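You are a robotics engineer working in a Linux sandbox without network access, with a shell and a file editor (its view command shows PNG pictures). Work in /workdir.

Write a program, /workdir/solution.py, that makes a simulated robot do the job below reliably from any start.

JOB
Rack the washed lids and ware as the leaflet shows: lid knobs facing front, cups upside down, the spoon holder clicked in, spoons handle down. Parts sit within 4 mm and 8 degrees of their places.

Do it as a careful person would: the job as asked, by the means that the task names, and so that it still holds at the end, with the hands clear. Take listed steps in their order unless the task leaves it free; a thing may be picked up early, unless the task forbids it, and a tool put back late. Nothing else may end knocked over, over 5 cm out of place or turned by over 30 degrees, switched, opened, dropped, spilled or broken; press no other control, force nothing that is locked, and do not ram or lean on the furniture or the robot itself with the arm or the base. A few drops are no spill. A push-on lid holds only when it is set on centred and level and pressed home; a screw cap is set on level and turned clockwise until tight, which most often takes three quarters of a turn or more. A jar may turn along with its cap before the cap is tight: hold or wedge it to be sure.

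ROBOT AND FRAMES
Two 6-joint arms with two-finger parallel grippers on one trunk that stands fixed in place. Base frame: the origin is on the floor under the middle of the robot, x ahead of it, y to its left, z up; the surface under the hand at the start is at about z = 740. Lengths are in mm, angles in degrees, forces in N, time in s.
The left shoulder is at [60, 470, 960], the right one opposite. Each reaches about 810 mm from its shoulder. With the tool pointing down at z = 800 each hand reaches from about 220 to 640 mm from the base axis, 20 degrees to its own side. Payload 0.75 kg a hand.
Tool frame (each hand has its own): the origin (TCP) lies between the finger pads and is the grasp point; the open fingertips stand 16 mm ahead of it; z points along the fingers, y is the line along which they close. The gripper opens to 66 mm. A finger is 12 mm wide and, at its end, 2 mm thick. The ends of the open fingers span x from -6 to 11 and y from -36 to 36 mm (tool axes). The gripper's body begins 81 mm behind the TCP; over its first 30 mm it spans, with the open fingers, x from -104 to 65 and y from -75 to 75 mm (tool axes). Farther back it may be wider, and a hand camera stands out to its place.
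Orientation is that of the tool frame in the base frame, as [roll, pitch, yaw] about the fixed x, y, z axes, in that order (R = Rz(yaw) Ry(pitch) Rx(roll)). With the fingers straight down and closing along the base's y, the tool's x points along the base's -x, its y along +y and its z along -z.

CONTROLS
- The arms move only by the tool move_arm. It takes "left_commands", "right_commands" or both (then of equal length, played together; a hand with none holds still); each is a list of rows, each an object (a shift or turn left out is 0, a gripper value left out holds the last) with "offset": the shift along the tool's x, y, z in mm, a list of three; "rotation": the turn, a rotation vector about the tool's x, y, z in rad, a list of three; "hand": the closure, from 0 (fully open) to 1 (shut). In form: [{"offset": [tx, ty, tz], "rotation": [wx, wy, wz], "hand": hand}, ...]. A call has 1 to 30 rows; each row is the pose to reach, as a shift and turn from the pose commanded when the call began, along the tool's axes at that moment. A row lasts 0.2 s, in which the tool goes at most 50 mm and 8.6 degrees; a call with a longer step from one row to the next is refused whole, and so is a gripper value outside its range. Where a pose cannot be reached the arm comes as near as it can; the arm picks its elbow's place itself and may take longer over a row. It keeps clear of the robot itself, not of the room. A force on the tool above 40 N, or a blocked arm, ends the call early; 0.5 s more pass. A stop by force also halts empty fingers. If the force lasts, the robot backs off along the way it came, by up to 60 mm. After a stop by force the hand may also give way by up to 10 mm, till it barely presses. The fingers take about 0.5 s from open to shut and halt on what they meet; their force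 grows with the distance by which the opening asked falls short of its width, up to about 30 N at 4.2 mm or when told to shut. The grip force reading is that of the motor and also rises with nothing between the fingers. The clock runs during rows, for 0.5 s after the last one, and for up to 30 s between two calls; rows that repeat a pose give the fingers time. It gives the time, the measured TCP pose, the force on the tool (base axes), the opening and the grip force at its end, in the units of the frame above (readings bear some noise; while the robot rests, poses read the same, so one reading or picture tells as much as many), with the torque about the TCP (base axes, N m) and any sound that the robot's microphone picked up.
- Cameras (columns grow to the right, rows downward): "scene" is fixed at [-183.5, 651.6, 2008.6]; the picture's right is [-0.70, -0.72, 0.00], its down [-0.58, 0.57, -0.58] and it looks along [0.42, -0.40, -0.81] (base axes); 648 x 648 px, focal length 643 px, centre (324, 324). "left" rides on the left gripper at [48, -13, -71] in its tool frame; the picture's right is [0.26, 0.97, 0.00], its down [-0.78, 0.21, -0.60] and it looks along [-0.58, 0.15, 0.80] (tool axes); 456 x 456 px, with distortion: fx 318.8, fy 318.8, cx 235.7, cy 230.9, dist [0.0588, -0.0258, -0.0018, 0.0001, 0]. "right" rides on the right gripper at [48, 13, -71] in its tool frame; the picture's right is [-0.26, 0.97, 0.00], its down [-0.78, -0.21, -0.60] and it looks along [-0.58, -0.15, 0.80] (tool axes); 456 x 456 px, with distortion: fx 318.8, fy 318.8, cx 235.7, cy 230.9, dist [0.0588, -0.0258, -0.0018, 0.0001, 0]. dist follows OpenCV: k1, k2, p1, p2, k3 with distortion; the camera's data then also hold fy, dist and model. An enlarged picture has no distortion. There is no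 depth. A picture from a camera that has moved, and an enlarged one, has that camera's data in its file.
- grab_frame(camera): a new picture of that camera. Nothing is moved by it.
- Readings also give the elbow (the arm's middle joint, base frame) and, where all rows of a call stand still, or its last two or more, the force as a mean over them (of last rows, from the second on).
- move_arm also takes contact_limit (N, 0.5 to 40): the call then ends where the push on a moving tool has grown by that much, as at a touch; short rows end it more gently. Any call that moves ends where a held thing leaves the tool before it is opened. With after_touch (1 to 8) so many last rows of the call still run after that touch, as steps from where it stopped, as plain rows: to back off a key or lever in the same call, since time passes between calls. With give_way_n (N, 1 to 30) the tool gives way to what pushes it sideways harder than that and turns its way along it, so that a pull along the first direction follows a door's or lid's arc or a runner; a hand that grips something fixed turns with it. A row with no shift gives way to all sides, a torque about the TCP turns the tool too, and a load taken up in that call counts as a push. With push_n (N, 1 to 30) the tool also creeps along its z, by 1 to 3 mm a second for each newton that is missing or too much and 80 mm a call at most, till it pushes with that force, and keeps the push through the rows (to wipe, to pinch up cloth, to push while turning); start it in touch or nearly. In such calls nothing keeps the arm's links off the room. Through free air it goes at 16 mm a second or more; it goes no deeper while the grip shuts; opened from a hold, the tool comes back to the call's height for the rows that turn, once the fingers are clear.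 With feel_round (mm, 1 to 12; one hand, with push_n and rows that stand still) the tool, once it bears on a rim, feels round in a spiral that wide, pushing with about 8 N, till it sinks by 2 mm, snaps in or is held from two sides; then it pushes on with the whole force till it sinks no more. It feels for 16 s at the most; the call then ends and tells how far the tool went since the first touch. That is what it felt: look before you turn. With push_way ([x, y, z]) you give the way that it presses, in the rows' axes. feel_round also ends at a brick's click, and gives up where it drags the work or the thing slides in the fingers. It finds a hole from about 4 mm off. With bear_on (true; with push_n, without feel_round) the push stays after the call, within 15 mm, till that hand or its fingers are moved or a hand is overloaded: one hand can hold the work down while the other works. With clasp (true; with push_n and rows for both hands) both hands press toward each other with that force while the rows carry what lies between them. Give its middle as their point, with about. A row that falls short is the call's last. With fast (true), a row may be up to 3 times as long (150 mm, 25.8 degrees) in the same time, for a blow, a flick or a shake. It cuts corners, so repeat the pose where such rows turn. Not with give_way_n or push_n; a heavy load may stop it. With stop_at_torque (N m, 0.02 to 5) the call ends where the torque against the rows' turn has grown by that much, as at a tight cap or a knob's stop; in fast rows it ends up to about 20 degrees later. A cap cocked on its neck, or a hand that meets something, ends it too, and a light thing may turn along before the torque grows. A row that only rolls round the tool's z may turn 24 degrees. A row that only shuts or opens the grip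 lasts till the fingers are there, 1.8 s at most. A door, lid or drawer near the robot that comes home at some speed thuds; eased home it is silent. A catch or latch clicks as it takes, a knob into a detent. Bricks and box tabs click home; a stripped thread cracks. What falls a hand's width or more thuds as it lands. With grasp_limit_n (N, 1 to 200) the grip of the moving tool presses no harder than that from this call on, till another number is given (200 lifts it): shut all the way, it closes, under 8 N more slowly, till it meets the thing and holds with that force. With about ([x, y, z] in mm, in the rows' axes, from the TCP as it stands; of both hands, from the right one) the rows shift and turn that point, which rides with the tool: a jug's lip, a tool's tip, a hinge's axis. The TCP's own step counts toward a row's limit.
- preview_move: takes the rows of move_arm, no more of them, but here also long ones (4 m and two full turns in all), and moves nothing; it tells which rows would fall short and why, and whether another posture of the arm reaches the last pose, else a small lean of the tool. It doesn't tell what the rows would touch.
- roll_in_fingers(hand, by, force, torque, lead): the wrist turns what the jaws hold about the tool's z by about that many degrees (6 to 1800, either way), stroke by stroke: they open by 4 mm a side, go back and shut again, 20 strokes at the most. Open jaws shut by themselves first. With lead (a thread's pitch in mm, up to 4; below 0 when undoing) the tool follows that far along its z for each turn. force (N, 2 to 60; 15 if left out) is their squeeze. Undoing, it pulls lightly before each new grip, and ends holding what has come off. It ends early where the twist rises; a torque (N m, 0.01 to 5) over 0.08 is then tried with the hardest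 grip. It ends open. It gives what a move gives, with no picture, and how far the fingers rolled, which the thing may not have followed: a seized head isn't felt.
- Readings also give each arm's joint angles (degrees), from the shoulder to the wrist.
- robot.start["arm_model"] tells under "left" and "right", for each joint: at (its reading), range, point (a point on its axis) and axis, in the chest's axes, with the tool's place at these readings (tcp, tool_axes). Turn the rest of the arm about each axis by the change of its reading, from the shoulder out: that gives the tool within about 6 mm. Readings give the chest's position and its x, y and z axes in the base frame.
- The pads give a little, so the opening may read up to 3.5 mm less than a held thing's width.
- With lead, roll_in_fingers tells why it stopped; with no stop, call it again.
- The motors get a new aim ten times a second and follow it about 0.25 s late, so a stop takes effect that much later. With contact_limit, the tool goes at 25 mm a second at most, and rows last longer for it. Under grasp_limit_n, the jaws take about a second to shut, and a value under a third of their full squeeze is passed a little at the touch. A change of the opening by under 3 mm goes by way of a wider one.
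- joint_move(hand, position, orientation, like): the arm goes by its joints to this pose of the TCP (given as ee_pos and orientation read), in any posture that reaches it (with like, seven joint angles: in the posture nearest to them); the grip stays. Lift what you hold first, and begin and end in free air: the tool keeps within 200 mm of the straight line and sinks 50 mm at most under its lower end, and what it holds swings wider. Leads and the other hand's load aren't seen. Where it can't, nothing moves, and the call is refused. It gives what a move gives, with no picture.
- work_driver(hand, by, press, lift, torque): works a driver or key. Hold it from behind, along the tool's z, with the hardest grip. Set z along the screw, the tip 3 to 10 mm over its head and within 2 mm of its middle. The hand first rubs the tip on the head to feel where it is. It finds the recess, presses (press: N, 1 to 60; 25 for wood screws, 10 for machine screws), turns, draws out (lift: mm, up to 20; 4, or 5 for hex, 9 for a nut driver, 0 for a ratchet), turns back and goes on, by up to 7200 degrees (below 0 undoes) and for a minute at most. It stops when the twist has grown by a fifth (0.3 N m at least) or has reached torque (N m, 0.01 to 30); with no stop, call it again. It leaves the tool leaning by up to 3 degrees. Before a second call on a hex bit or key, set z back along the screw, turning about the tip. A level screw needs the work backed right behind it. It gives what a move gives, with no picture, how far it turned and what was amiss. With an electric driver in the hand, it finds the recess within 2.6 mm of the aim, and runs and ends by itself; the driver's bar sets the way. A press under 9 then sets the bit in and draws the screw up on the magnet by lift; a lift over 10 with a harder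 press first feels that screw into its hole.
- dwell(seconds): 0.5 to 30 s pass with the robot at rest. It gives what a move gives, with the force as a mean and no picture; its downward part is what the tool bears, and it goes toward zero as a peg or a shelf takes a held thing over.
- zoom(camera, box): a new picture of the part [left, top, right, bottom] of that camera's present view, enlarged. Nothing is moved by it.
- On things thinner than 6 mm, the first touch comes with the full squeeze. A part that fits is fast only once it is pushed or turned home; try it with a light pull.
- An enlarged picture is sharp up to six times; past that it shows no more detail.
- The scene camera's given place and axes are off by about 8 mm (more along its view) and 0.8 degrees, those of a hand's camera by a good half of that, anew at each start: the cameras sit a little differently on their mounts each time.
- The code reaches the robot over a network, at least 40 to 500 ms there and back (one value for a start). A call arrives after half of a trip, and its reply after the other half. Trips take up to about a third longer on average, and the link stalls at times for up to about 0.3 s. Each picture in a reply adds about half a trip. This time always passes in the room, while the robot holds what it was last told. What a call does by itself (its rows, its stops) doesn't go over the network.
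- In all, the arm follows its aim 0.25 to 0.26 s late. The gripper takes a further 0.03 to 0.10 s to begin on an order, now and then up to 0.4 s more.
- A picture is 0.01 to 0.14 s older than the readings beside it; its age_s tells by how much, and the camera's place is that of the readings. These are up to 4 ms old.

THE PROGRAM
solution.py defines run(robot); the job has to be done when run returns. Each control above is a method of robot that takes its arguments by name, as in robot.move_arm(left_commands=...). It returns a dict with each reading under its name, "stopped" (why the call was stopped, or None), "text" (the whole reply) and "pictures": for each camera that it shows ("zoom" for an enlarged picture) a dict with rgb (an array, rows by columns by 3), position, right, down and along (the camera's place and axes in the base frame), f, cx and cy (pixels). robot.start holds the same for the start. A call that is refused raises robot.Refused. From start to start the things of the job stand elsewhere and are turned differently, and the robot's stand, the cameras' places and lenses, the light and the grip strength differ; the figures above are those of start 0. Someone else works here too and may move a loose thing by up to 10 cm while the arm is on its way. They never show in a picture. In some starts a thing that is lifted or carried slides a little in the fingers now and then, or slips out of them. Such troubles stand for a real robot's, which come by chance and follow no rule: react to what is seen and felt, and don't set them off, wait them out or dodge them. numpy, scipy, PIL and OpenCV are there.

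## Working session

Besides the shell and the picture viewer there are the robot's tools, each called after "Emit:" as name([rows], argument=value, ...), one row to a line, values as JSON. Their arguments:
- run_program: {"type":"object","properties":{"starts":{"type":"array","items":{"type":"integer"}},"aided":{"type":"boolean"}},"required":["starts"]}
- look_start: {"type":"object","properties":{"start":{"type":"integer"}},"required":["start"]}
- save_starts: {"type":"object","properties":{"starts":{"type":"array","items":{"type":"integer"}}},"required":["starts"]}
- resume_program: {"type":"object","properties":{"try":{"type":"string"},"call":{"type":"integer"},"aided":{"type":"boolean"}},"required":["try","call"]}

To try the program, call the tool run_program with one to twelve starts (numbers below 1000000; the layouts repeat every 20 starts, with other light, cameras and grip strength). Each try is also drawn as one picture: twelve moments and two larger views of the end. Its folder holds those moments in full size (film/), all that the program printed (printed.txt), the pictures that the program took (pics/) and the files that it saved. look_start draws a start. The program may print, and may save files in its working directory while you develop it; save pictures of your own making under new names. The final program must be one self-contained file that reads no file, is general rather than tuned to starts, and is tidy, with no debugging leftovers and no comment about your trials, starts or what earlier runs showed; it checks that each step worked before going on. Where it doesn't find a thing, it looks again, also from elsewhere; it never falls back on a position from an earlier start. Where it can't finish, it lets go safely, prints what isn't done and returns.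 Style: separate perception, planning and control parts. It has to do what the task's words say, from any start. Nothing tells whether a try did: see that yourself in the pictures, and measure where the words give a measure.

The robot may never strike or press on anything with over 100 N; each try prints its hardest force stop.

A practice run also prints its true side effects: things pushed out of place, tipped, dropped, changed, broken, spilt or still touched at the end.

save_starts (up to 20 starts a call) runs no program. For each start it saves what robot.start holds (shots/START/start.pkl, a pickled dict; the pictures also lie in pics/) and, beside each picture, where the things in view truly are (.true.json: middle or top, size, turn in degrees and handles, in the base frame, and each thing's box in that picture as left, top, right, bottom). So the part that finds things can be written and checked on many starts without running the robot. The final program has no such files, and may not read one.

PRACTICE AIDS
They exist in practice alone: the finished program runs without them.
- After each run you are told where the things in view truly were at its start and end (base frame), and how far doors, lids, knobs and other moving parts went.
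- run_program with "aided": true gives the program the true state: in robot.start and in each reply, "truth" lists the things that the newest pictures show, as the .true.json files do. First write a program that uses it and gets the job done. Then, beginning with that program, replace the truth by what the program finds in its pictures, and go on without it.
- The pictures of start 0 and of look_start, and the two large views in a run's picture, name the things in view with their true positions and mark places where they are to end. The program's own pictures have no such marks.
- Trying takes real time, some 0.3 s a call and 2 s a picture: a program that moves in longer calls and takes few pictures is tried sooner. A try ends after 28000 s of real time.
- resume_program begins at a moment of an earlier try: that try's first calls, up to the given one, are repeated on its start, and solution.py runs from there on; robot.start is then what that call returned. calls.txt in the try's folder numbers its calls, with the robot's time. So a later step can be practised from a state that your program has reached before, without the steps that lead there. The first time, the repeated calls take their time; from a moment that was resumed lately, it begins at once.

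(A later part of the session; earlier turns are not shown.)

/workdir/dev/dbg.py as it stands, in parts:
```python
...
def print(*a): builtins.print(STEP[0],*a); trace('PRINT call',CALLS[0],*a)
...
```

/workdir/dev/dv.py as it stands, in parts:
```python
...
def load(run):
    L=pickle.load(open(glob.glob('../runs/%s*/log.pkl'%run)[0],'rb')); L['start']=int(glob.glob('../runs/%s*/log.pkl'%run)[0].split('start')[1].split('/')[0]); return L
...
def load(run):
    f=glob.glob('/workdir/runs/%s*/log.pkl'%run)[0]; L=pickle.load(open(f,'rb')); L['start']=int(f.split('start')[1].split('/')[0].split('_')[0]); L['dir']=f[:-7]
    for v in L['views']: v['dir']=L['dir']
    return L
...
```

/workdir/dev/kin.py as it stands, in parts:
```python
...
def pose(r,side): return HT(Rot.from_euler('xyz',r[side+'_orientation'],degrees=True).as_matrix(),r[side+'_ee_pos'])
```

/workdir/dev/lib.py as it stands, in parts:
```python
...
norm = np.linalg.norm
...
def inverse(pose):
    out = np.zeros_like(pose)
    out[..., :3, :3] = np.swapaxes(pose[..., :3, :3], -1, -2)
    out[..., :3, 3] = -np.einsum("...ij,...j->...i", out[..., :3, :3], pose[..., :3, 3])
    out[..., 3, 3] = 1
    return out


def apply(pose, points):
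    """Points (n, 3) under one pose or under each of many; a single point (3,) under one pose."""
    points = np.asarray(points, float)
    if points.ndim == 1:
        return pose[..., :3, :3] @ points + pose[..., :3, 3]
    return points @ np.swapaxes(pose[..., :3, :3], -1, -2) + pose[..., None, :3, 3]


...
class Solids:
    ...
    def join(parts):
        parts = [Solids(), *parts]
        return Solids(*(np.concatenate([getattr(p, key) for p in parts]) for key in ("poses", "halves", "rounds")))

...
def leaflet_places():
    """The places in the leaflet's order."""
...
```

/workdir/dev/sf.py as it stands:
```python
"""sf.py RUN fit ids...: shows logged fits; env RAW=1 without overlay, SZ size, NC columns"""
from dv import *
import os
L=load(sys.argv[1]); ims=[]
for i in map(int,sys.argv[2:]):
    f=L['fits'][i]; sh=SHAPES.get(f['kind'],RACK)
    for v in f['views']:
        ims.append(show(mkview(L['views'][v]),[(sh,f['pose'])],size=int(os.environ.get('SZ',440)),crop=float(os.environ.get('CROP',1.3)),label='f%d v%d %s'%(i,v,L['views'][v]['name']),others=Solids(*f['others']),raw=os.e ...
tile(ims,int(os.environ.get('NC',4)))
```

```bash
cd /workdir/dev; awk '/^STEP 12/,/^STEP 13/' ../runs/032_start202/trace.txt | cut -c1-200 | head -50; python3 - <<'E'
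from dv import *
L=load('032_start202')
last=None
for c,tr in L['truth']:
    if c>880:
        b=[(t['centre'],t['tilt']) for t in tr if 'bowl' in t['name'] and t['centre'][1]<-200]
        if b!=last and b: print(c,b); last=b
E
```

```text
STEP 12 bowl call 874 t 1470 cpu 139
  fit#147 c877 fit_unmoved bowl [238] sup 0.79 {0: 78} seen 1.0 tw [ 0.4  0.3 -1.  -0.1 -0.   0. ]
  fit#148 c879 fit_unmoved bowl [239, 238] sup 0.82 {0: 85, 1: 78} seen 2.0 tw [-0.1  1.3 -1.1  0.  -0.  -0. ]
  settle [-0.  -0.1  5.6] -> [0.  0.1 0.3] 1 calls
  shut c883 right: width 53.1 force 32.7 az -60 el 90 [ 41.  23. 120.  -1.  36.  44.]
  fit#149 c886 check_grip bowl [240, 241] sup 0.88 {0: 86, 1: 93} seen 1.2 tw [-0.5 -0.2 -0.6 -0.3 -0.  -0. ]
  fit#150 c887 find_pushed_rack rack [242] sup 0.75 {0: 75} seen 0.4 tw [-0.4 -0.3 -0.   0.   0.  -0.1]
 > carry right to short peg 1 [418.1  -7.8  14. ] c887
  !! call 888 move_arm stopped in row 9 (right hand): the held thing left the tool; the commanded pose is now the measured one
  in fill move_on carry go travel follow play mind_load
PRINT call 888 Trouble: the bowl has slipped out of the right hand.
 > withdraw left c890
 > withdraw right c890
 > seek c892
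  fit#151 c902 seek bowl [243, 244, 245, 246] sup 0.62 {0: 48, 1: 74, 2: 65, 3: 61} seen 4.0 tw [ -7.  -15.    3.2  -1.1   2.6   1. ]
  fit#152 c902 find_things bowl [243, 244, 245, 246] sup 0.64 {0: 48, 1: 76, 2: 65, 3: 64} seen 4.0 tw [-0.9 -0.1  0.7 -0.   0.  -0. ]
  fit#153 c902 find_lost bowl [243, 244, 245, 246] sup 0.63 {0: 48, 1: 76, 2: 64, 3: 64} seen 4.0 tw [-0.  -0.   0.2 -0.   0.  -0. ]
  fit#154 c902 seek bowl [243, 244, 245, 246] sup 0.95 {0: 93, 1: 100, 2: 93, 3: 92} seen 4.0 tw [-0.   0.1  0.   0.2  0.1 -0.3]
  fit#155 c902 seek bowl [243, 244, 245, 246] sup 0.95 {0: 94, 1: 100, 2: 91, 3: 92} seen 4.0 tw [-0.1  0.1  0.   0.1  0.4  0.8]
  fit#156 c902 seek bowl [243, 244, 245, 246] sup 0.96 {0: 95, 1: 100, 2: 94, 3: 93} seen 4.0 tw [ 0.  -0.   0.1  0.   0.2  0.1]
  fit#157 c902 seek bowl [243, 244, 245, 246] sup 0.95 {0: 93, 1: 100, 2: 93, 3: 93} seen 4.0 tw [ 0.   0.1  0.1  0.2  0.1 -0.5]
  fit#158 c902 seek bowl [243, 244, 245, 246] sup 0.96 {0: 94, 1: 100, 2: 92, 3: 94} seen 4.0 tw [-0.1 -0.1  0.2 -0.3  0.5  0.7]
  in fill move_on
PRINT call 902 Trouble: there is no way to bring the bowl to its place.
 > withdraw left c904
 > withdraw right c904
 > seek c905
  fit#159 c913 seek bowl [247, 248, 249, 250] sup 0.95 {0: 93, 1: 100, 2: 93, 3: 93} seen 4.0 tw [ 0.1 -0.4 -0.5 -1.3 -0.6 -2.7]
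  in fill move_on
PRINT call 913 Trouble: there is no way to bring the bowl to its place.
 > withdraw left c915
 > withdraw right c915
 > seek c916
  fit#160 c924 seek bowl [251, 252, 253, 254] sup 0.96 {0: 94, 1: 100, 2: 92, 3: 96} seen 4.0 tw [ 0.   0.1 -0.2  0.   0.   2.3]
  in fill move_on
PRINT call 924 Trouble: there is no way to bring the bowl to its place.
 > withdraw left c926
 > withdraw right c926
 > seek c927
  fit#161 c935 seek bowl [255, 256, 257, 258] sup 0.97 {0: 95, 1: 100, 2: 96, 3: 95} seen 4.0 tw [-0.1 -0.1  0.2 -0.3 -0.2  3.2]
  in fill move_on
PRINT call 935 Trouble: there is no way to bring the bowl to its place.
 > withdraw left c937
 > withdraw right c937
 > seek c938
  fit#162 c946 seek bowl [259, 260, 261, 262] sup 0.96 {0: 95, 1: 100, 2: 94, 3: 95} seen 4.0 tw [-0.   0.2  0.3  0.6  0.2  1.7]
  in fill move_on
PRINT call 946 Trouble: there is no way to bring the bowl to its place.
 > withdraw left c948
 > withdraw right c948
885 [([456.0, -442.0, 761.0], 0), ([327.0, -239.0, 797.0], 0)]
894 [([456.0, -442.0, 761.0], 0), ([318.0, -255.0, 757.0], 180)]
959 [([456.0, -442.0, 799.0], 0), ([318.0, -255.0, 757.0], 180)]
960 [([457.0, -442.0, 800.0], 0), ([318.0, -255.0, 757.0], 180)]
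964 [([318.0, -255.0, 757.0], 180)]
```

```bash
cd /workdir/dev; awk '/^STEP 5/,/^STEP 9/' ../runs/032_start215/trace.txt | grep -v "find_pushed_rack\|find_lost" | cut -c1-210 | head -150
```

```text
STEP 5 spoon call 357 t 730 cpu 79
  fit#75 c361 fit_unmoved spoon [111, 110] sup 0.96 {0: 93, 1: 98} seen 2.0 tw [ 0.1  0.1  0.4 -0.1  0.  -0.4]
  fit#76 c364 fit_unmoved spoon [112, 111, 110] sup 0.97 {0: 100, 1: 93, 2: 98} seen 2.5 tw [ 0.1  0.2  0.2 -0.1  0.   0. ]
  settle [-0.7 -3.2  3.7] -> [ 0.1 -0.4 -0. ] 1 calls
  shut c368 right: width 25.4 force 20.6 az 84 el 52 [-33.  39. 104.  38.  63.  37.]
  fit#77 c370 check_grip spoon [113] sup 1.00 {0: 100} seen 0.4 tw [ 0.4 -0.2 -0.9  0.7  0.4 -0.4]
 > carry right to tube 1 [ 638.  -238.3   91.2] c371
  fit#79 c377 check_grip spoon [115, 116, 117] sup 0.93 {0: 95, 1: 90, 2: 92} seen 1.4 tw [0.3 0.2 1.4 0.6 1.8 0.5]
  settle [-3.8  1.3 -1.5] -> [-0.4 -0.2 -0.7] 1 calls
  down c386 62:(0.3 -0.6 -0.4|4) 54:(-0.3 0.3 -0.0|3) 46:(-0.3 0.6 -0.2|3) 39:(0.4 -0.8 0.3|4) 31:(-0.2 -0.2 -0.4|4) 23:(0.1 1.1 0.2|4) 15:(-0.1 1.6 -0.6|4) 7:(0.7 0.5 -0.5|4)
  fit#80 c388 check_grip spoon [118, 119] sup 0.93 {0: 97, 1: 87} seen 0.8 tw [-0.  -0.1  0.2 -0.  -0.   0. ]
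  settle [ 1.2  0.7 -1.8] -> [ 0.4 -0.4  0.6] 3 calls
  down c393 4:(0.9 -0.1 0.7|3) 0:(0.9 -0.4 1.1|5)
 > let_go right c403
  fit#81 c409 inspect spoon [120, 121, 122] sup 0.97 {0: 100, 1: 90, 2: 98} seen 1.4 tw [-1.   0.8  0.5  1.   0.5 -0. ]
  RESULT 5 tube 1 OK [ 3.   1.1 -0.2  3.1  0.9] yaw 1
STEP 6 spoon call 409 t 812 cpu 85
  fit#82 c414 fit_unmoved spoon [124, 123] sup 0.96 {0: 93, 1: 98} seen 2.0 tw [ 0.3  0.2  0.5  0.   0.  -0.3]
  fit#83 c418 fit_unmoved spoon [125, 124, 123] sup 0.95 {0: 90, 1: 94, 2: 98} seen 2.9 tw [-0.2 -0.2  0.4  0.1  0.1  0.2]
  settle [ 0.4 -1.1  6.1] -> [ 0.4 -0.6 -0.3] 4 calls
  shut c425 right: width 6.8 force 21.1 az 84 el 70 [ -19.   34.  103.   26.   50. -121.]
  fit#84 c427 check_grip spoon [126] sup 1.00 {0: 100} seen 0.5 tw [-1.5  0.1  0.1  0.5 -0.3  0.1]
 > carry right to tube 2 [ 639.6 -274.2   91.2] c428
  fit#86 c434 check_grip spoon [128, 129, 130] sup 0.97 {0: 100, 1: 96, 2: 95} seen 1.6 tw [-1.4 -0.3  0.6 -1.5  0.  -0. ]
  settle [-0.2 -0.9 -1.4] -> [-0.2 -0.9 -1.4] 0 calls
  down c442 62:(-0.6 -0.1 0.4|4) 54:(-1.1 0.6 -0.6|4) 46:(0.2 -0.4 -0.1|4) 38:(0.1 0.1 -1.3|3) 31:(-0.5 -0.1 0.6|5) 23:(0.6 -0.1 -0.1|5) 15:(0.3 0.3 -0.3|4) 7:(-0.1 0.4 0.3|5)
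  fit#87 c444 check_grip spoon [131, 132] sup 0.97 {0: 100, 1: 95} seen 0.8 tw [ 0.5 -0.1 -0.1 -0.   0.   0. ]
  settle [0.7 0.3 0.7] -> [0.7 0.3 0.7] 0 calls
  down c446 4:(-0.5 0.4 -0.2|4) 0:(-0.5 -0.3 -0.3|6)
 > let_go right c452
  fit#88 c458 inspect spoon [133, 134, 135] sup 0.93 {0: 100, 1: 81, 2: 98} seen 1.7 tw [ 0.7  0.2 -1.  -0.8  0.6  0.5]
  fit#89 c462 inspect spoon [133, 134, 135, 136] sup 0.83 {0: 100, 1: 70, 2: 98, 3: 69} seen 2.3 tw [ 0.6  0.4 -1.2 -1.1 -0.   0.3]
  fit#91 c468 sight spoon [138, 133, 134, 135, 136] sup 0.85 {0: 100, 1: 100, 2: 69, 3: 92, 4: 72} seen 2.7 tw [ 0.2 -0.1 -0.2  0.1 -0.3 -0. ]
  settle [-5.5  0.   1.2] -> [-0.3  0.1 -0.5] 1 calls
  shut c472 right: width 8.0 force 21.3 az 4 el 23 [  25.   41.  101. -143.   33.  -24.]
  fit#92 c477 check_grip spoon [139, 140, 141] sup 0.97 {0: 100, 1: 95, 2: 97} seen 1.2 tw [ 0.4 -0.1 -0.8  0.6  0.8 -0.5]
  settle [ 3.  -0.8 -0.5] -> [0.8 0.1 0.1] 2 calls
  down c481 4:(0.4 -0.9 -1.6|5) 0:(-0.1 0.2 -0.1|7)
 > let_go right c487
  fit#93 c493 inspect spoon [142, 143, 144] sup 0.93 {0: 97, 1: 92, 2: 90} seen 1.6 tw [ 0.8 -0.1  3.5  0.6 -2.9 -0.2]
  RESULT 6 tube 2 OK [3.1 0.6 0.3 0.1 0.8] yaw 1
STEP 7 spoon call 493 t 955 cpu 93
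  fit#94 c499 fit_unmoved spoon [146, 145] sup 0.98 {0: 96, 1: 98} seen 2.0 tw [ 0.1  0.3  0.6  0.1 -0.  -0.3]
  fit#95 c502 fit_unmoved spoon [147, 146, 145] sup 0.98 {0: 96, 1: 96, 2: 98} seen 2.7 tw [ 0.1 -0.3  0.5  0.1  0.   0.1]
  settle [ 0.3 -1.7  5. ] -> [ 0.2 -0.8 -0.1] 1 calls
  shut c506 right: width 7.5 force 20.7 az 83 el 70 [-17.  40.  91.  24.  55.  63.]
  fit#96 c508 check_grip spoon [148] sup 0.97 {0: 96} seen 0.3 tw [-0.5 -0.2 -0.4 -0.1 -1.   0.5]
 > carry right to tube 3 [ 641.2 -310.2   91.2] c509
  fit#98 c515 check_grip spoon [150, 151, 152] sup 0.99 {0: 100, 1: 97, 2: 100} seen 1.4 tw [ 0.3  0.1 -0.2  0.7  1.   0. ]
  settle [-1.6 -0.9 -1.4] -> [-0.2  0.4 -0.3] 1 calls
  down c524 62:(-0.7 0.2 -1.0|4) 54:(-0.3 -0.8 -1.2|4) 46:(-0.1 0.1 -0.3|5) 39:(0.4 0.1 0.1|3) 31:(-0.4 0.3 0.0|4) 23:(0.1 0.7 -0.6|4) 15:(0.2 0.7 -0.4|5) 7:(0.6 1.6 1.1|6)
  fit#99 c526 check_grip spoon [153, 154] sup 1.00 {0: 100, 1: 100} seen 0.6 tw [ 0.1 -0.  -0.   0.   0.  -0. ]
  settle [ 0.7  1.4 -0.5] -> [-0.  -0.7 -0.1] 1 calls
  down c529 4:(0.7 -0.7 0.4|5) 0:(1.2 0.2 1.8|6)
 > let_go right c535
  fit#100 c541 inspect spoon [155, 156, 157] sup 0.95 {0: 96, 1: 94, 2: 95} seen 1.7 tw [-0.9 -0.3 -3.9 -2.2  3.3  0.3]
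  RESULT 7 tube 3 OK [ 3.  -0.5  0.9  6.2 -4.8] yaw -5
STEP 8 spoon call 541 t 1034 cpu 97
  fit#101 c546 fit_unmoved spoon [159, 158] sup 0.97 {0: 95, 1: 98} seen 2.0 tw [-0.2  0.4  0.5  0.1  0.  -0.1]
  fit#102 c549 fit_unmoved spoon [160, 159, 158] sup 0.95 {0: 93, 1: 90, 2: 100} seen 2.7 tw [ 0.5 -0.3  0.2  0.1  0.   0.1]
  settle [-0.2 -2.5  5.4] -> [ 0.4  1.1 -0.2] 9 calls
  shut c561 right: width 7.2 force 21.0 az 84 el 70 [-17.  47.  77.  23.  62.  67.]
  fit#103 c563 check_grip spoon [161] sup 1.00 {0: 100} seen 0.3 tw [-0.9 -0.1 -0.8 -0.1 -1.6  0.2]
 > carry right to tube 4 [ 642.8 -346.2   91.2] c564
  fit#105 c568 check_grip spoon [163, 164] sup 0.95 {0: 100, 1: 91} seen 0.7 tw [ 0.3  0.1  0.4  1.   0.1 -0. ]
  settle [-0.3  0.1 -1.4] -> [-0.3  0.1 -1.4] 0 calls
  down c576 62:(-0.6 -0.6 0.1|4) 54:(-0.5 0.2 -0.6|5) 46:(-0.8 0.8 -0.8|4) 38:(-0.5 0.6 -1.4|5) 31:(0.6 -1.1 -0.7|5) 23:(0.2 0.2 0.4|4) 15:(-0.6 -1.1 0.3|5) 7:(0.5 -0.5 0.1|5)
  fit#106 c578 check_grip spoon [165, 166] sup 0.93 {0: 100, 1: 88} seen 0.6 tw [-0.4  0.1  0.1  0.  -0.  -0. ]
  settle [ 1.5  0.  -0.6] -> [-0.5  0.5 -0.6] 3 calls
  down c583 4:(-0.2 -0.5 -0.5|6) 0:(1.2 -0.6 1.2|7)
 > let_go right c589
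  fit#107 c595 inspect spoon [167, 168, 169] sup 0.89 {0: 92, 1: 89, 2: 87} seen 1.8 tw [-0.6  0.  -0.  -0.8  0.8  0.4]
  RESULT 8 tube 4 OK [ 1.9 -1.1  0.2  3.8 -3.8] yaw -4
STEP 9 tumbler call 595 t 1115 cpu 100
STEP 5 spoon call 951 t 1779 cpu 155
 > seek c951
  fit#179 c959 seek spoon [280, 281, 282, 283] sup 0.46 {0: 35, 1: 48, 2: 18, 3: 83} seen 3.8 tw [  2.8  -8.3   0.2  -1.  -27.8  -8.2]
  fit#180 c959 find_things spoon [280, 281, 282, 283] sup 0.60 {0: 40, 2: 74, 3: 44} seen 1.5 tw [-0.2  0.5 -1.3 -0.  -0.   0.7]
  fit#181 c959 find_things spoon [280, 281, 282, 283] sup 0.71 {2: 71} seen 1.0 tw [-0.6 -0.1 -0.   0.   0.  -0.1]
  fit#182 c959 find_things spoon [280, 281, 282, 283] sup 0.55 {0: 29, 2: 65, 3: 79} seen 2.0 tw [-0.2 -0.2 -1.   0.  -0.   0. ]
  fit#183 c959 find_things spoon [280, 281, 282, 283] sup 0.60 {0: 14, 2: 73} seen 1.3 tw [ 0.2  1.3  1.2 -0.  -0.  -0.1]
  fit#184 c959 find_things spoon [280, 281, 282, 283] sup 0.54 {0: 36, 2: 70, 3: 55} seen 2.3 tw [ 1.5 -1.2 -1.2  0.  -0.  -1.3]
  fit#185 c959 find_things spoon [280, 281, 282, 283] sup 0.64 {0: 0, 2: 80} seen 0.7 tw [ 1.7 -1.  -0.  -0.  -0.  -0.6]
  fit#186 c959 seek spoon [280, 281, 282, 283] sup 0.62 {0: 29, 1: 66, 2: 60, 3: 74} seen 2.3 tw [  2.7  -1.6  -5.3 -46.8   7.8   5.6]
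  fit#187 c959 seek spoon [280, 281, 282, 283] sup 0.54 {0: 50, 1: 50, 2: 50, 3: 62} seen 3.0 tw [-1.9 -0.4  1.8  1.4  2.4  1.4]
  fit#188 c959 seek spoon [280, 281, 282, 283] sup 0.52 {0: 48, 1: 56, 2: 57, 3: 45} seen 2.8 tw [ 0.6 -0.8  0.1 -3.6  0.8 -2.8]
  fit#189 c959 seek spoon [280, 281, 282, 283] sup 0.54 {0: 63, 1: 56, 2: 42, 3: 57} seen 2.9 tw [ 0.8 -2.3  3.5 -1.   1.4  0.7]
  fit#190 c959 seek spoon [280, 281, 282, 283] sup 0.58 {0: 79, 1: 51, 2: 32, 3: 76} seen 2.0 tw [  8.7   4.  -13.3 -36.8  -7.5   2.9]
  fit#191 c961 seek spoon [280, 281, 282, 283, 284] sup 0.51 {0: 37, 1: 41, 2: 98, 3: 34, 4: 38} seen 4.2 tw [  2.5  -0.6 -16.    2.5  -7.9   9.6]
  fit#192 c961 find_things spoon [280, 281, 282, 283, 284] sup 0.56 {0: 39, 2: 72, 3: 46, 4: 39} seen 1.7 tw [-0.1  1.5 -2.6 -0.  -0.1  0.4]
  fit#193 c961 find_things spoon [280, 281, 282, 283, 284] sup 0.70 {2: 70} seen 1.0 tw [-1.9  0.1 -0.2  0.   0.  -0.4]
  fit#194 c961 find_things spoon [280, 281, 282, 283, 284] sup 0.52 {0: 17, 2: 73, 4: 17} seen 1.6 tw [ 0.3  0.8  1.3 -0.  -0.  -0.2]
  fit#195 c961 find_things spoon [280, 281, 282, 283, 284] sup 0.55 {0: 52, 1: 69, 3: 36, 4: 52} seen 2.8 tw [-1.7 -4.6 -0.3  0.   0.  -4.9]
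  fit#196 c961 find_things spoon [280, 281, 282, 283, 284] sup 0.49 {0: 28, 2: 67, 3: 70, 4: 31} seen 2.6 tw [-1.2 -0.  -0.8  0.  -0.   0.2]
  fit#197 c961 seek spoon [280, 281, 282, 283, 284] sup 0.70 {1: 68, 2: 65, 3: 77} seen 0.8 tw [  0.2   8.4 -15.5  -2.9 -12.1   5.3]
  fit#198 c961 seek spoon [280, 281, 282, 283, 284] sup 0.80 {1: 86, 2: 76, 3: 78} seen 1.5 tw [ 1.6  2.7 -8.1 37.3  0.  -0.1]
  fit#199 c961 seek spoon [280, 281, 282, 283, 284] sup 0.62 {0: 59, 1: 62, 2: 49, 3: 72, 4: 65} seen 3.2 tw [-6.9 -0.6 -9.6 -1.1 -1.6  8.4]
  fit#200 c961 seek spoon [280, 281, 282, 283, 284] sup 0.52 {0: 54, 1: 42, 2: 50, 3: 59, 4: 55} seen 3.5 tw [-1.5 -0.2  1.3  1.8 -2.   0.5]
  fit#201 c961 seek spoon [280, 281, 282, 283, 284] sup 0.55 {0: 54, 1: 48, 2: 49, 3: 67, 4: 54} seen 4.0 tw [-1.5 -0.7  2.5 -0.6  3.4  1. ]
  fit#202 c970 seek spoon [280, 281, 282, 283, 284, 285, 286, 287, 288] sup 0.80 {0: 92, 1: 65, 2: 69, 3: 63, 4: 90, 5: 87, 6: 80, 7: 89, 8: 85} seen 5.5 tw [ -0.7  -0.9  14.4   2.2 -16.   -1.5]
  fit#203 c970 find_things spoon [280, 281, 282, 283, 284, 285, 286, 287, 288] sup 0.68 {2: 90, 5: 42, 6: 80} seen 2.5 tw [ 2.2  1.  -0.5 -0.  -0.1 -1.2]
  fit#204 c970 find_things spoon [280, 281, 282, 283, 284, 285, 286, 287, 288] sup 0.68 {2: 73, 5: 50, 6: 90, 7: 65} seen 3.0 tw [-0.   0.7 -0.6 -0.  -0.1  0.4]
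  fit#205 c970 find_things spoon [280, 281, 282, 283, 284, 285, 286, 287, 288] sup 0.66 {5: 58, 6: 73, 7: 52, 8: 92} seen 2.6 tw [-1.1  1.  -0.2 -0.  -0.   1.3]
  fit#206 c970 find_things spoon [280, 281, 282, 283, 284, 285, 286, 287, 288] sup 0.58 {0: 20, 2: 73, 4: 20, 5: 50, 6: 75, 7: 48} seen 3.7 tw [ 0.  -1.2 -0.6  0.  -0.  -0.5]
  fit#207 c970 find_things spoon [280, 281, 282, 283, 284, 285, 286, 287, 288] sup 0.63 {5: 47, 6: 76, 7: 65, 8: 62} seen 3.1 tw [-0.2 -0.4 -0.8  0.   0.  -0.1]
  fit#208 c970 find_things spoon [280, 281, 282, 283, 284, 285, 286, 287, 288] sup 0.65 {2: 68, 5: 42, 6: 85} seen 2.9 tw [-0.7 -2.1 -0.6 -0.   0.  -2.2]
  fit#209 c970 seek spoon [280, 281, 282, 283, 284, 285, 286, 287, 288] sup 0.58 {0: 87, 2: 36, 3: 63, 4: 89, 5: 34, 6: 96, 7: 50} seen 4.4 tw [ 0.5 -0.3 -2.4  0.6  1.5 -0.9]
  fit#210 c970 seek spoon [280, 281, 282, 283, 284, 285, 286, 287, 288] sup 0.60 {0: 85, 2: 43, 3: 69, 4: 87, 5: 34, 6: 96, 7: 52} seen 4.5 tw [ 4.2 -0.7 -0.9 14.6  1.5  2.1]
  fit#211 c970 seek spoon [280, 281, 282, 283, 284, 285, 286, 287, 288] sup 0.62 {0: 36, 2: 97, 3: 95, 4: 33, 5: 38, 6: 95, 7: 80} seen 5.3 tw [-2.  -0.3  3.7 33.4 -0.6 -0.7]
  fit#212 c970 seek spoon [280, 281, 282, 283, 284, 285, 286, 287, 288] sup 0.80 {0: 100, 2: 47, 3: 81, 4: 100, 5: 98, 6: 92, 7: 54} seen 4.5 tw [ 1.9  0.1 -4.7 56.8  5.3 -2.2]
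  fit#213 c970 seek spoon [280, 281, 282, 283, 284, 285, 286, 287, 288] sup 0.60 {0: 26, 2: 100, 3: 100, 4: 22, 5: 31, 6: 81, 7: 79} seen 4.9 tw [-1.8 -2.   2.2 28.1 -2.1  0.9]
  RESULT 5 tube 1 FAIL [ 3.   1.1 -0.2  3.1  0.9] yaw 1
STEP 7 spoon call 970 t 1874 cpu 275
 > seek c970
  fit#214 c979 seek spoon [289, 290, 291, 292] sup 0.69 {0: 34, 1: 75, 2: 84, 3: 81} seen 3.5 tw [ -1.2   2.2   0.3   6.6 -29.2   3.1]
  fit#215 c979 find_things spoon [289, 290, 291, 292] sup 0.85 {0: 90, 2: 79, 3: 87} seen 2.0 tw [-0.   2.  -1.4 -0.   0.  -0.2]
  fit#217 c979 seek spoon [289, 290, 291, 292] sup 0.73 {0: 84, 1: 50, 2: 54, 3: 96} seen 3.6 tw [  8.8  -3.8   1.  -46.    5.5 -10.5]
  fit#218 c979 seek spoon [289, 290, 291, 292] sup 0.76 {0: 73, 1: 70, 2: 53, 3: 98} seen 3.7 tw [  7.3  -4.9   3.4 -40.7   3.9 -13.4]
  fit#219 c979 seek spoon [289, 290, 291, 292] sup 0.53 {0: 54, 1: 58, 2: 42, 3: 56} seen 3.6 tw [-2.7 -1.2  3.7 33.3 -7.  -6.6]
  fit#220 c979 seek spoon [289, 290, 291, 292] sup 0.59 {0: 41, 1: 77, 2: 87, 3: 36} seen 3.7 tw [  9.6  -3.5  -0.5 -40.6   6.8  -7.8]
  fit#221 c979 seek spoon [289, 290, 291, 292] sup 0.61 {0: 58, 1: 72, 2: 46, 3: 65} seen 3.7 tw [  0.1  -0.9  -0.1 -23.6  16.2  10.2]
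  fit#222 c982 fit_unmoved spoon [294, 293] sup 0.51 {0: 43, 1: 57} seen 1.9 tw [ 0.1  0.1  0.3 -0.   0.  -0.2]
  fit#223 c987 fit_unmoved spoon [295, 296, 297] sup 0.54 {0: 48, 1: 58, 2: 55} seen 3.0 tw [-0.5 -0.3 -0.4 -0.   0.1 -0.7]
  fit#224 c987 find_things spoon [295, 296, 297] sup 0.58 {0: 56, 1: 56, 2: 60} seen 3.0 tw [ 0.  -0.4 -0.5 -0.   0.  -0.3]
  fit#225 c987 find_things spoon [295, 296, 297] sup 0.56 {0: 48, 1: 57, 2: 60} seen 3.0 tw [ 0.   0.4 -0.6 -0.   0.1  0.7]
  fit#226 c987 find_things spoon [295, 296, 297] sup 0.62 {0: 62, 1: 72, 2: 52} seen 2.9 tw [ 0.2 -0.6 -0.7  0.   0.  -0.5]
  fit#227 c987 find_things spoon [295, 296, 297] sup 0.66 {0: 55, 1: 92, 2: 57} seen 2.7 tw [-0.4  1.6 -1.1 -0.   0.  -1. ]
  fit#228 c987 find_things spoon [295, 296, 297] sup 0.45 {0: 45, 1: 46, 2: 43} seen 3.0 tw [ 1.9  0.3 -2.  -0.  -0.  -1.2]
  in fill move_on pick approach look_over
PRINT call 987 Trouble: the spoon is not where it was.
 > withdraw left c989
 > withdraw right c989
 > seek c990
  fit#229 c997 seek spoon [298, 299, 300, 301] sup 0.75 {0: 62, 1: 77, 2: 71, 3: 90} seen 4.0 tw [-0.7 -0.  -4.3 48.4 -1.9  1. ]
  fit#230 c997 find_things spoon [298, 299, 300, 301] sup 0.54 {0: 46, 1: 63, 2: 61, 3: 45} seen 4.0 tw [ 0.2  0.8 -1.4 -0.   0.  -1.2]
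  fit#231 c997 find_things spoon [298, 299, 300, 301] sup 0.57 {0: 53, 1: 58, 2: 58, 3: 56} seen 4.0 tw [ 0.3 -0.1 -0.6 -0.   0.  -0.2]
  fit#232 c997 find_things spoon [298, 299, 300, 301] sup 0.49 {0: 47, 1: 57, 2: 47, 3: 42} seen 4.0 tw [ 0.8 -0.2 -0.3  0.   0.  -0. ]
  fit#233 c997 find_things spoon [298, 299, 300, 301] sup 0.54 {0: 55, 1: 52, 2: 46, 3: 60} seen 4.0 tw [-0.6  0.7 -0.7  0.   0.  -1.7]
  fit#234 c997 find_things spoon [298, 299, 300, 301] sup 0.44 {0: 36, 1: 55, 2: 43, 3: 42} seen 4.0 tw [-1.5  0.7 -0.2 -0.  -0.   0.4]
  fit#235 c997 find_things spoon [298, 299, 300, 301] sup 0.47 {0: 47, 1: 50, 2: 48, 3: 43} seen 4.0 tw [ 0.3 -0.2 -1.5  0.  -0.  -0.2]
  fit#236 c997 seek spoon [298, 299, 300, 301] sup 0.68 {0: 62, 1: 73, 2: 80, 3: 56} seen 3.2 tw [-0.5  0.3 -5.5 -2.2 -7.  -0.4]
  fit#237 c997 seek spoon [298, 299, 300, 301] sup 0.69 {0: 68, 1: 56, 2: 65, 3: 84} seen 4.0 tw [ -5.4  -3.9   2.  -30.7   7.7 -10.2]
  fit#238 c997 seek spoon [298, 299, 300, 301] sup 0.64 {0: 60, 1: 70, 2: 51, 3: 73} seen 4.0 tw [ 2.8  4.4 -1.1  1.8  3.8  2.7]
  fit#239 c997 seek spoon [298, 299, 300, 301] sup 0.72 {0: 68, 1: 71, 2: 67, 3: 82} seen 4.0 tw [  3.4   3.5  -2.1 -34.8  -5.8   8. ]
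  fit#240 c999 seek spoon [298, 299, 300, 301, 302] sup 0.67 {0: 50, 1: 81, 2: 75, 3: 77, 4: 50} seen 5.0 tw [ 1.1  0.1 -6.3 51.3 -5.3  1.9]
  fit#241 c999 find_things spoon [298, 299, 300, 301, 302] sup 0.56 {0: 51, 1: 58, 2: 57, 3: 57, 4: 52} seen 5.0 tw [ 0.5  0.1 -0.7 -0.   0.  -0.2]
  fit#242 c999 find_things spoon [298, 299, 300, 301, 302] sup 0.54 {0: 43, 1: 61, 2: 70, 3: 47, 4: 46} seen 5.0 tw [ 0.4  0.7 -2.5 -0.   0.1 -1.6]
  fit#243 c999 find_things spoon [298, 299, 300, 301, 302] sup 0.52 {0: 48, 1: 65, 2: 51, 3: 42, 4: 53} seen 5.0 tw [ 0.4 -0.1 -0.5 -0.   0.  -0.1]
  fit#244 c999 find_things spoon [298, 299, 300, 301, 302] sup 0.48 {0: 21, 1: 47, 2: 60, 3: 64, 4: 45} seen 5.0 tw [-0.4  0.1 -1.   0.  -0.  -0.1]
  fit#245 c999 find_things spoon [298, 299, 300, 301, 302] sup 0.45 {0: 45, 1: 48, 2: 46, 3: 37, 4: 44} seen 5.0 tw [ 0.1 -0.2 -0.9  0.   0.  -0.2]
```

```bash
cd /workdir/dev; cat > sw.py <<'E'
"""sw.py RUN: when do racked spoons change"""
from dv import *
PL=leaflet_places()
for d in sorted(sum([glob.glob('/workdir/runs/%s*'%a) for a in sys.argv[1:]],[])):
    L=load(d.split('/')[-1]); last={}; out=[]
    for c,tr in L['truth']:
        for t in tr:
            if 'dessert' in t['name'] and 825<t['centre'][2]<835:
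                p=apply(inverse(L['rack']),np.array(t['centre'])-[0,0,740]); k=int(np.argmin([norm(p-q.pose[:3,3]) for q in PL[5:9]])); v=np.r_[(p-PL[5+k].pose[:3,3])[:2],t['tilt']]
                if k not in last or abs(v-last[k]).max()>1.6: out.append('t%d@%d(%.0f %.0f %d)'%(k+1,c,*v)); last[k]=v
    print(d[-3:],' '.join(out))
E
python3 sw.py 032; grep "STEP\|let_go\|!!" ../runs/032_start215/trace.txt | sed -n 18,60p | cut -c1-150
```

```text
202 t1@467(5 8 88) t2@521(7 9 86) t3@575(8 9 87) t1@610(6 8 86) t3@629(6 9 88) t4@629(7 8 88)
203 t2@575(-4 -8 86) t3@639(-5 -9 86) t4@687(-5 -8 85)
207 t2@508(15 -3 85) t3@555(15 -5 86) t4@602(14 -5 86) t2@619(16 -4 83)
209 t1@447(-1 -5 89) t1@503(1 -3 90) t1@515(2 6 97) t2@515(13 1 83) t3@562(13 0 86) t4@616(13 2 87)
212 t1@496(4 -1 86) t1@531(6 -1 85) t2@546(7 -2 86) t3@595(6 -1 86) t4@650(6 -1 87)
213 t2@467(11 1 86) t3@514(12 -1 86) t2@569(13 0 85) t3@569(14 -1 85) t4@569(12 -1 87)
214 t1@398(10 -1 78) t1@432(8 -1 88) t1@465(10 -3 79) t1@498(8 -1 86) t2@547(8 -1 85) t3@598(8 -2 86) t4@650(8 -2 86)
215 t1@406(4 2 87) t2@455(6 2 86) t1@490(-16 1 106) t2@490(-0 2 88) t1@525(-10 1 101) t2@525(6 2 83) t1@538(-6 1 98) t2@538(10 2 80) t3@538(8 1 83) t1@592(-11 1 102) t2@592(6 1 78) t3@592(-8 4 98) t4@592(4 1 85)
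216 t1@482(7 -3 86) t2@529(7 -2 86) t2@578(8 -2 84) t3@578(7 -3 86) t1@630(9 -3 85) t4@700(7 -2 87) t1@737(7 -3 86) t4@737(5 -3 87)
217 t1@465(7 0 86) t2@514(10 -1 79) t2@539(9 -3 79) t2@556(8 -1 86) t3@606(7 -1 87) t4@657(8 -1 86)
218 t1@424(11 3 81) t1@463(10 5 86) t2@517(12 6 86) t3@567(12 5 86) t4@618(12 4 86) t3@691(12 3 86) t4@691(13 5 83)
219 t1@436(4 -15 86) t2@489(4 -13 84) t3@537(2 -15 85) t4@588(1 -14 87) t2@631(3 -12 82)
 > let_go right c535
STEP 8 spoon call 541 t 1034 cpu 97
 > let_go right c589
STEP 9 tumbler call 595 t 1115 cpu 100
 > let_go left c626
 > let_go right c671
STEP 10 tumbler call 676 t 1258 cpu 112
 > let_go left c713
 > let_go right c756
STEP 11 tumbler call 762 t 1414 cpu 122
 > let_go left c794
 > let_go right c845
STEP 12 bowl call 850 t 1583 cpu 132
 > let_go right c886
STEP 13 bowl call 892 t 1655 cpu 138
 > let_go right c929
STEP 5 spoon call 951 t 1779 cpu 155
STEP 7 spoon call 970 t 1874 cpu 275
```

```bash
cd /workdir/dev; python3 - <<'E'
from dv import *
L=load('032_start215')
last=None
for c,tr in L['truth']:
    if 340<c<620:
        b=[(t['name'][:5],t['centre'],t['tilt'],t['yaw']) for t in tr if ('holder' in t['name'] or 'rack' in t['name'] or 'dessert' in t['name'] and t['centre'][2]>800) ]
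        if b!=last and len(b)>2: print(c,' '.join('%s%s/%d/%d'%(n[:2],np.array(p,int),t,y) for n,p,t,y in sorted(b,key=lambda x:(x[0],-x[1][1])))); last=b
E
awk '/^STEP 4/,/^STEP 5/' ../runs/032_start215/trace.txt | cut -c1-200 | tail -12;  CROP=2.4 python3 sf.py 032_start215 91 92 93
```

```text
374 de[ 634 -235  900]/85/1 dr[ 509 -199  786]/0/-87 sp[ 630 -291  787]/1/93
375 de[ 634 -235  900]/85/2 dr[ 509 -199  786]/0/-87 sp[ 630 -291  787]/1/93
377 de[ 634 -235  898]/85/2 dr[ 509 -199  786]/0/-87 sp[ 630 -291  787]/1/93
387 de[ 637 -236  838]/87/3 dr[ 509 -199  786]/0/-87 sp[ 631 -291  787]/1/93
388 de[ 636 -236  837]/87/3 dr[ 509 -199  786]/0/-87 sp[ 631 -291  787]/1/93
406 de[ 636 -236  832]/87/7 dr[ 509 -199  786]/0/-87 sp[ 631 -291  787]/0/93
431 de[ 636 -236  832]/87/7 de[ 637 -273  902]/87/14 dr[ 509 -199  786]/0/-87 sp[ 631 -291  787]/0/93
432 de[ 636 -236  832]/87/7 de[ 637 -273  901]/87/15 dr[ 509 -199  786]/0/-87 sp[ 631 -291  787]/0/93
434 de[ 636 -236  832]/87/7 de[ 637 -273  899]/87/17 dr[ 509 -199  786]/0/-87 sp[ 631 -291  787]/0/93
443 de[ 636 -236  832]/87/8 de[ 638 -272  841]/87/4 dr[ 509 -199  786]/0/-87 sp[ 631 -291  787]/0/93
455 de[ 637 -236  832]/86/6 de[ 639 -272  832]/86/9 dr[ 509 -199  786]/0/-87 sp[ 631 -291  787]/1/93
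474 de[ 637 -236  832]/86/6 de[ 639 -272  839]/86/14 dr[ 509 -199  786]/0/-87 sp[ 631 -291  787]/1/93
477 de[ 637 -236  832]/86/6 de[ 638 -273  840]/86/14 dr[ 509 -199  786]/0/-87 sp[ 631 -291  787]/1/93
490 de[ 616 -238  832]/106/-176 de[ 633 -273  833]/88/6 dr[ 509 -199  786]/0/-87 sp[ 628 -291  788]/4/93
512 de[ 616 -238  832]/106/-176 de[ 633 -273  833]/88/6 de[ 638 -309  900]/86/6 dr[ 509 -199  786]/0/-87 sp[ 628 -291  788]/4/93
515 de[ 616 -238  832]/106/-176 de[ 633 -273  833]/88/6 de[ 639 -309  900]/86/7 dr[ 509 -199  786]/0/-87 sp[ 628 -291  788]/4/93
525 de[ 622 -238  833]/101/-175 de[ 639 -272  833]/83/4 de[ 639 -308  838]/87/4 dr[ 509 -199  786]/0/-87 sp[ 631 -291  788]/1/93
538 de[ 626 -238  833]/98/-174 de[ 643 -272  832]/80/3 de[ 643 -309  833]/83/1 dr[ 509 -199  786]/0/-87 sp[ 632 -291  788]/3/93
563 de[ 626 -238  833]/98/-174 de[ 643 -272  832]/80/3 de[ 643 -309  833]/83/0 dr[ 509 -199  786]/0/-87 sp[ 632 -291  788]/3/93
567 de[ 626 -238  833]/98/-174 de[ 643 -272  832]/80/3 de[ 643 -309  833]/83/0 de[ 640 -345  901]/85/1 dr[ 509 -199  786]/0/-87 sp[ 632 -291  788]/3/93
577 de[ 626 -238  833]/98/-174 de[ 643 -272  832]/80/3 de[ 643 -309  833]/83/0 de[ 641 -345  839]/85/1 dr[ 509 -199  786]/0/-87 sp[ 632 -291  788]/3/93
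578 de[ 626 -238  833]/98/-174 de[ 643 -272  832]/80/3 de[ 643 -309  833]/83/0 de[ 641 -345  839]/86/1 dr[ 509 -199  786]/0/-87 sp[ 632 -291  788]/3/93
592 de[ 621 -238  832]/102/-173 de[ 639 -273  832]/78/2 de[ 627 -307  832]/98/165 de[ 641 -345  832]/85/0 dr[ 509 -199  786]/0/-87 sp[ 630 -291  787]/0/93
  down c328 7:(0.2 0.7 0.3|6) 3:(0.8 0.6 3.4|5)
  fit#72 c332 set_down holder [102, 103] sup 0.93 {0: 93, 1: 92} seen 1.5 tw [-0.7  0.4 -0.3  0.1  1.4  0.2]
 > let_go right c332
  fit#73 c338 inspect holder [104, 105, 106] sup 0.92 {0: 95, 1: 95, 2: 88} seen 2.0 tw [-0.4  0.1 -0.3 -0.   1.4  0.3]
 > click_in c338
  shut c340 right: width 0.0 force 16.7 az 89 el 72 [  8.  56.  38.  18.  83. -86.]
  settle [-0.7 -1.3 21.3] -> [ 0.5 -0.5 -0.5] 2 calls
  !! call 350 move_arm heard: snap
  down c350 8:(-0.3 0.8 0.2|3) 4:(-0.0 0.3 0.3|5) -0:(-0.1 0.2 1.1|5) -4:(1.2 0.4 4.0|9) -8:(1.3 0.4 7.8|10) -12:(1.1 2.2 8.6|12) -16:(1.9 1.4 11.6|14)
  fit#74 c357 inspect holder [107, 108, 109] sup 0.91 {0: 88, 1: 95, 2: 89} seen 2.7 tw [ 0.3  0.  -3.8  1.  -1.4  0. ]
  RESULT 4 seat OK [0.8 0.1 0.7 1.  0. ] 
STEP 5 spoon call 357 t 730 cpu 79
```

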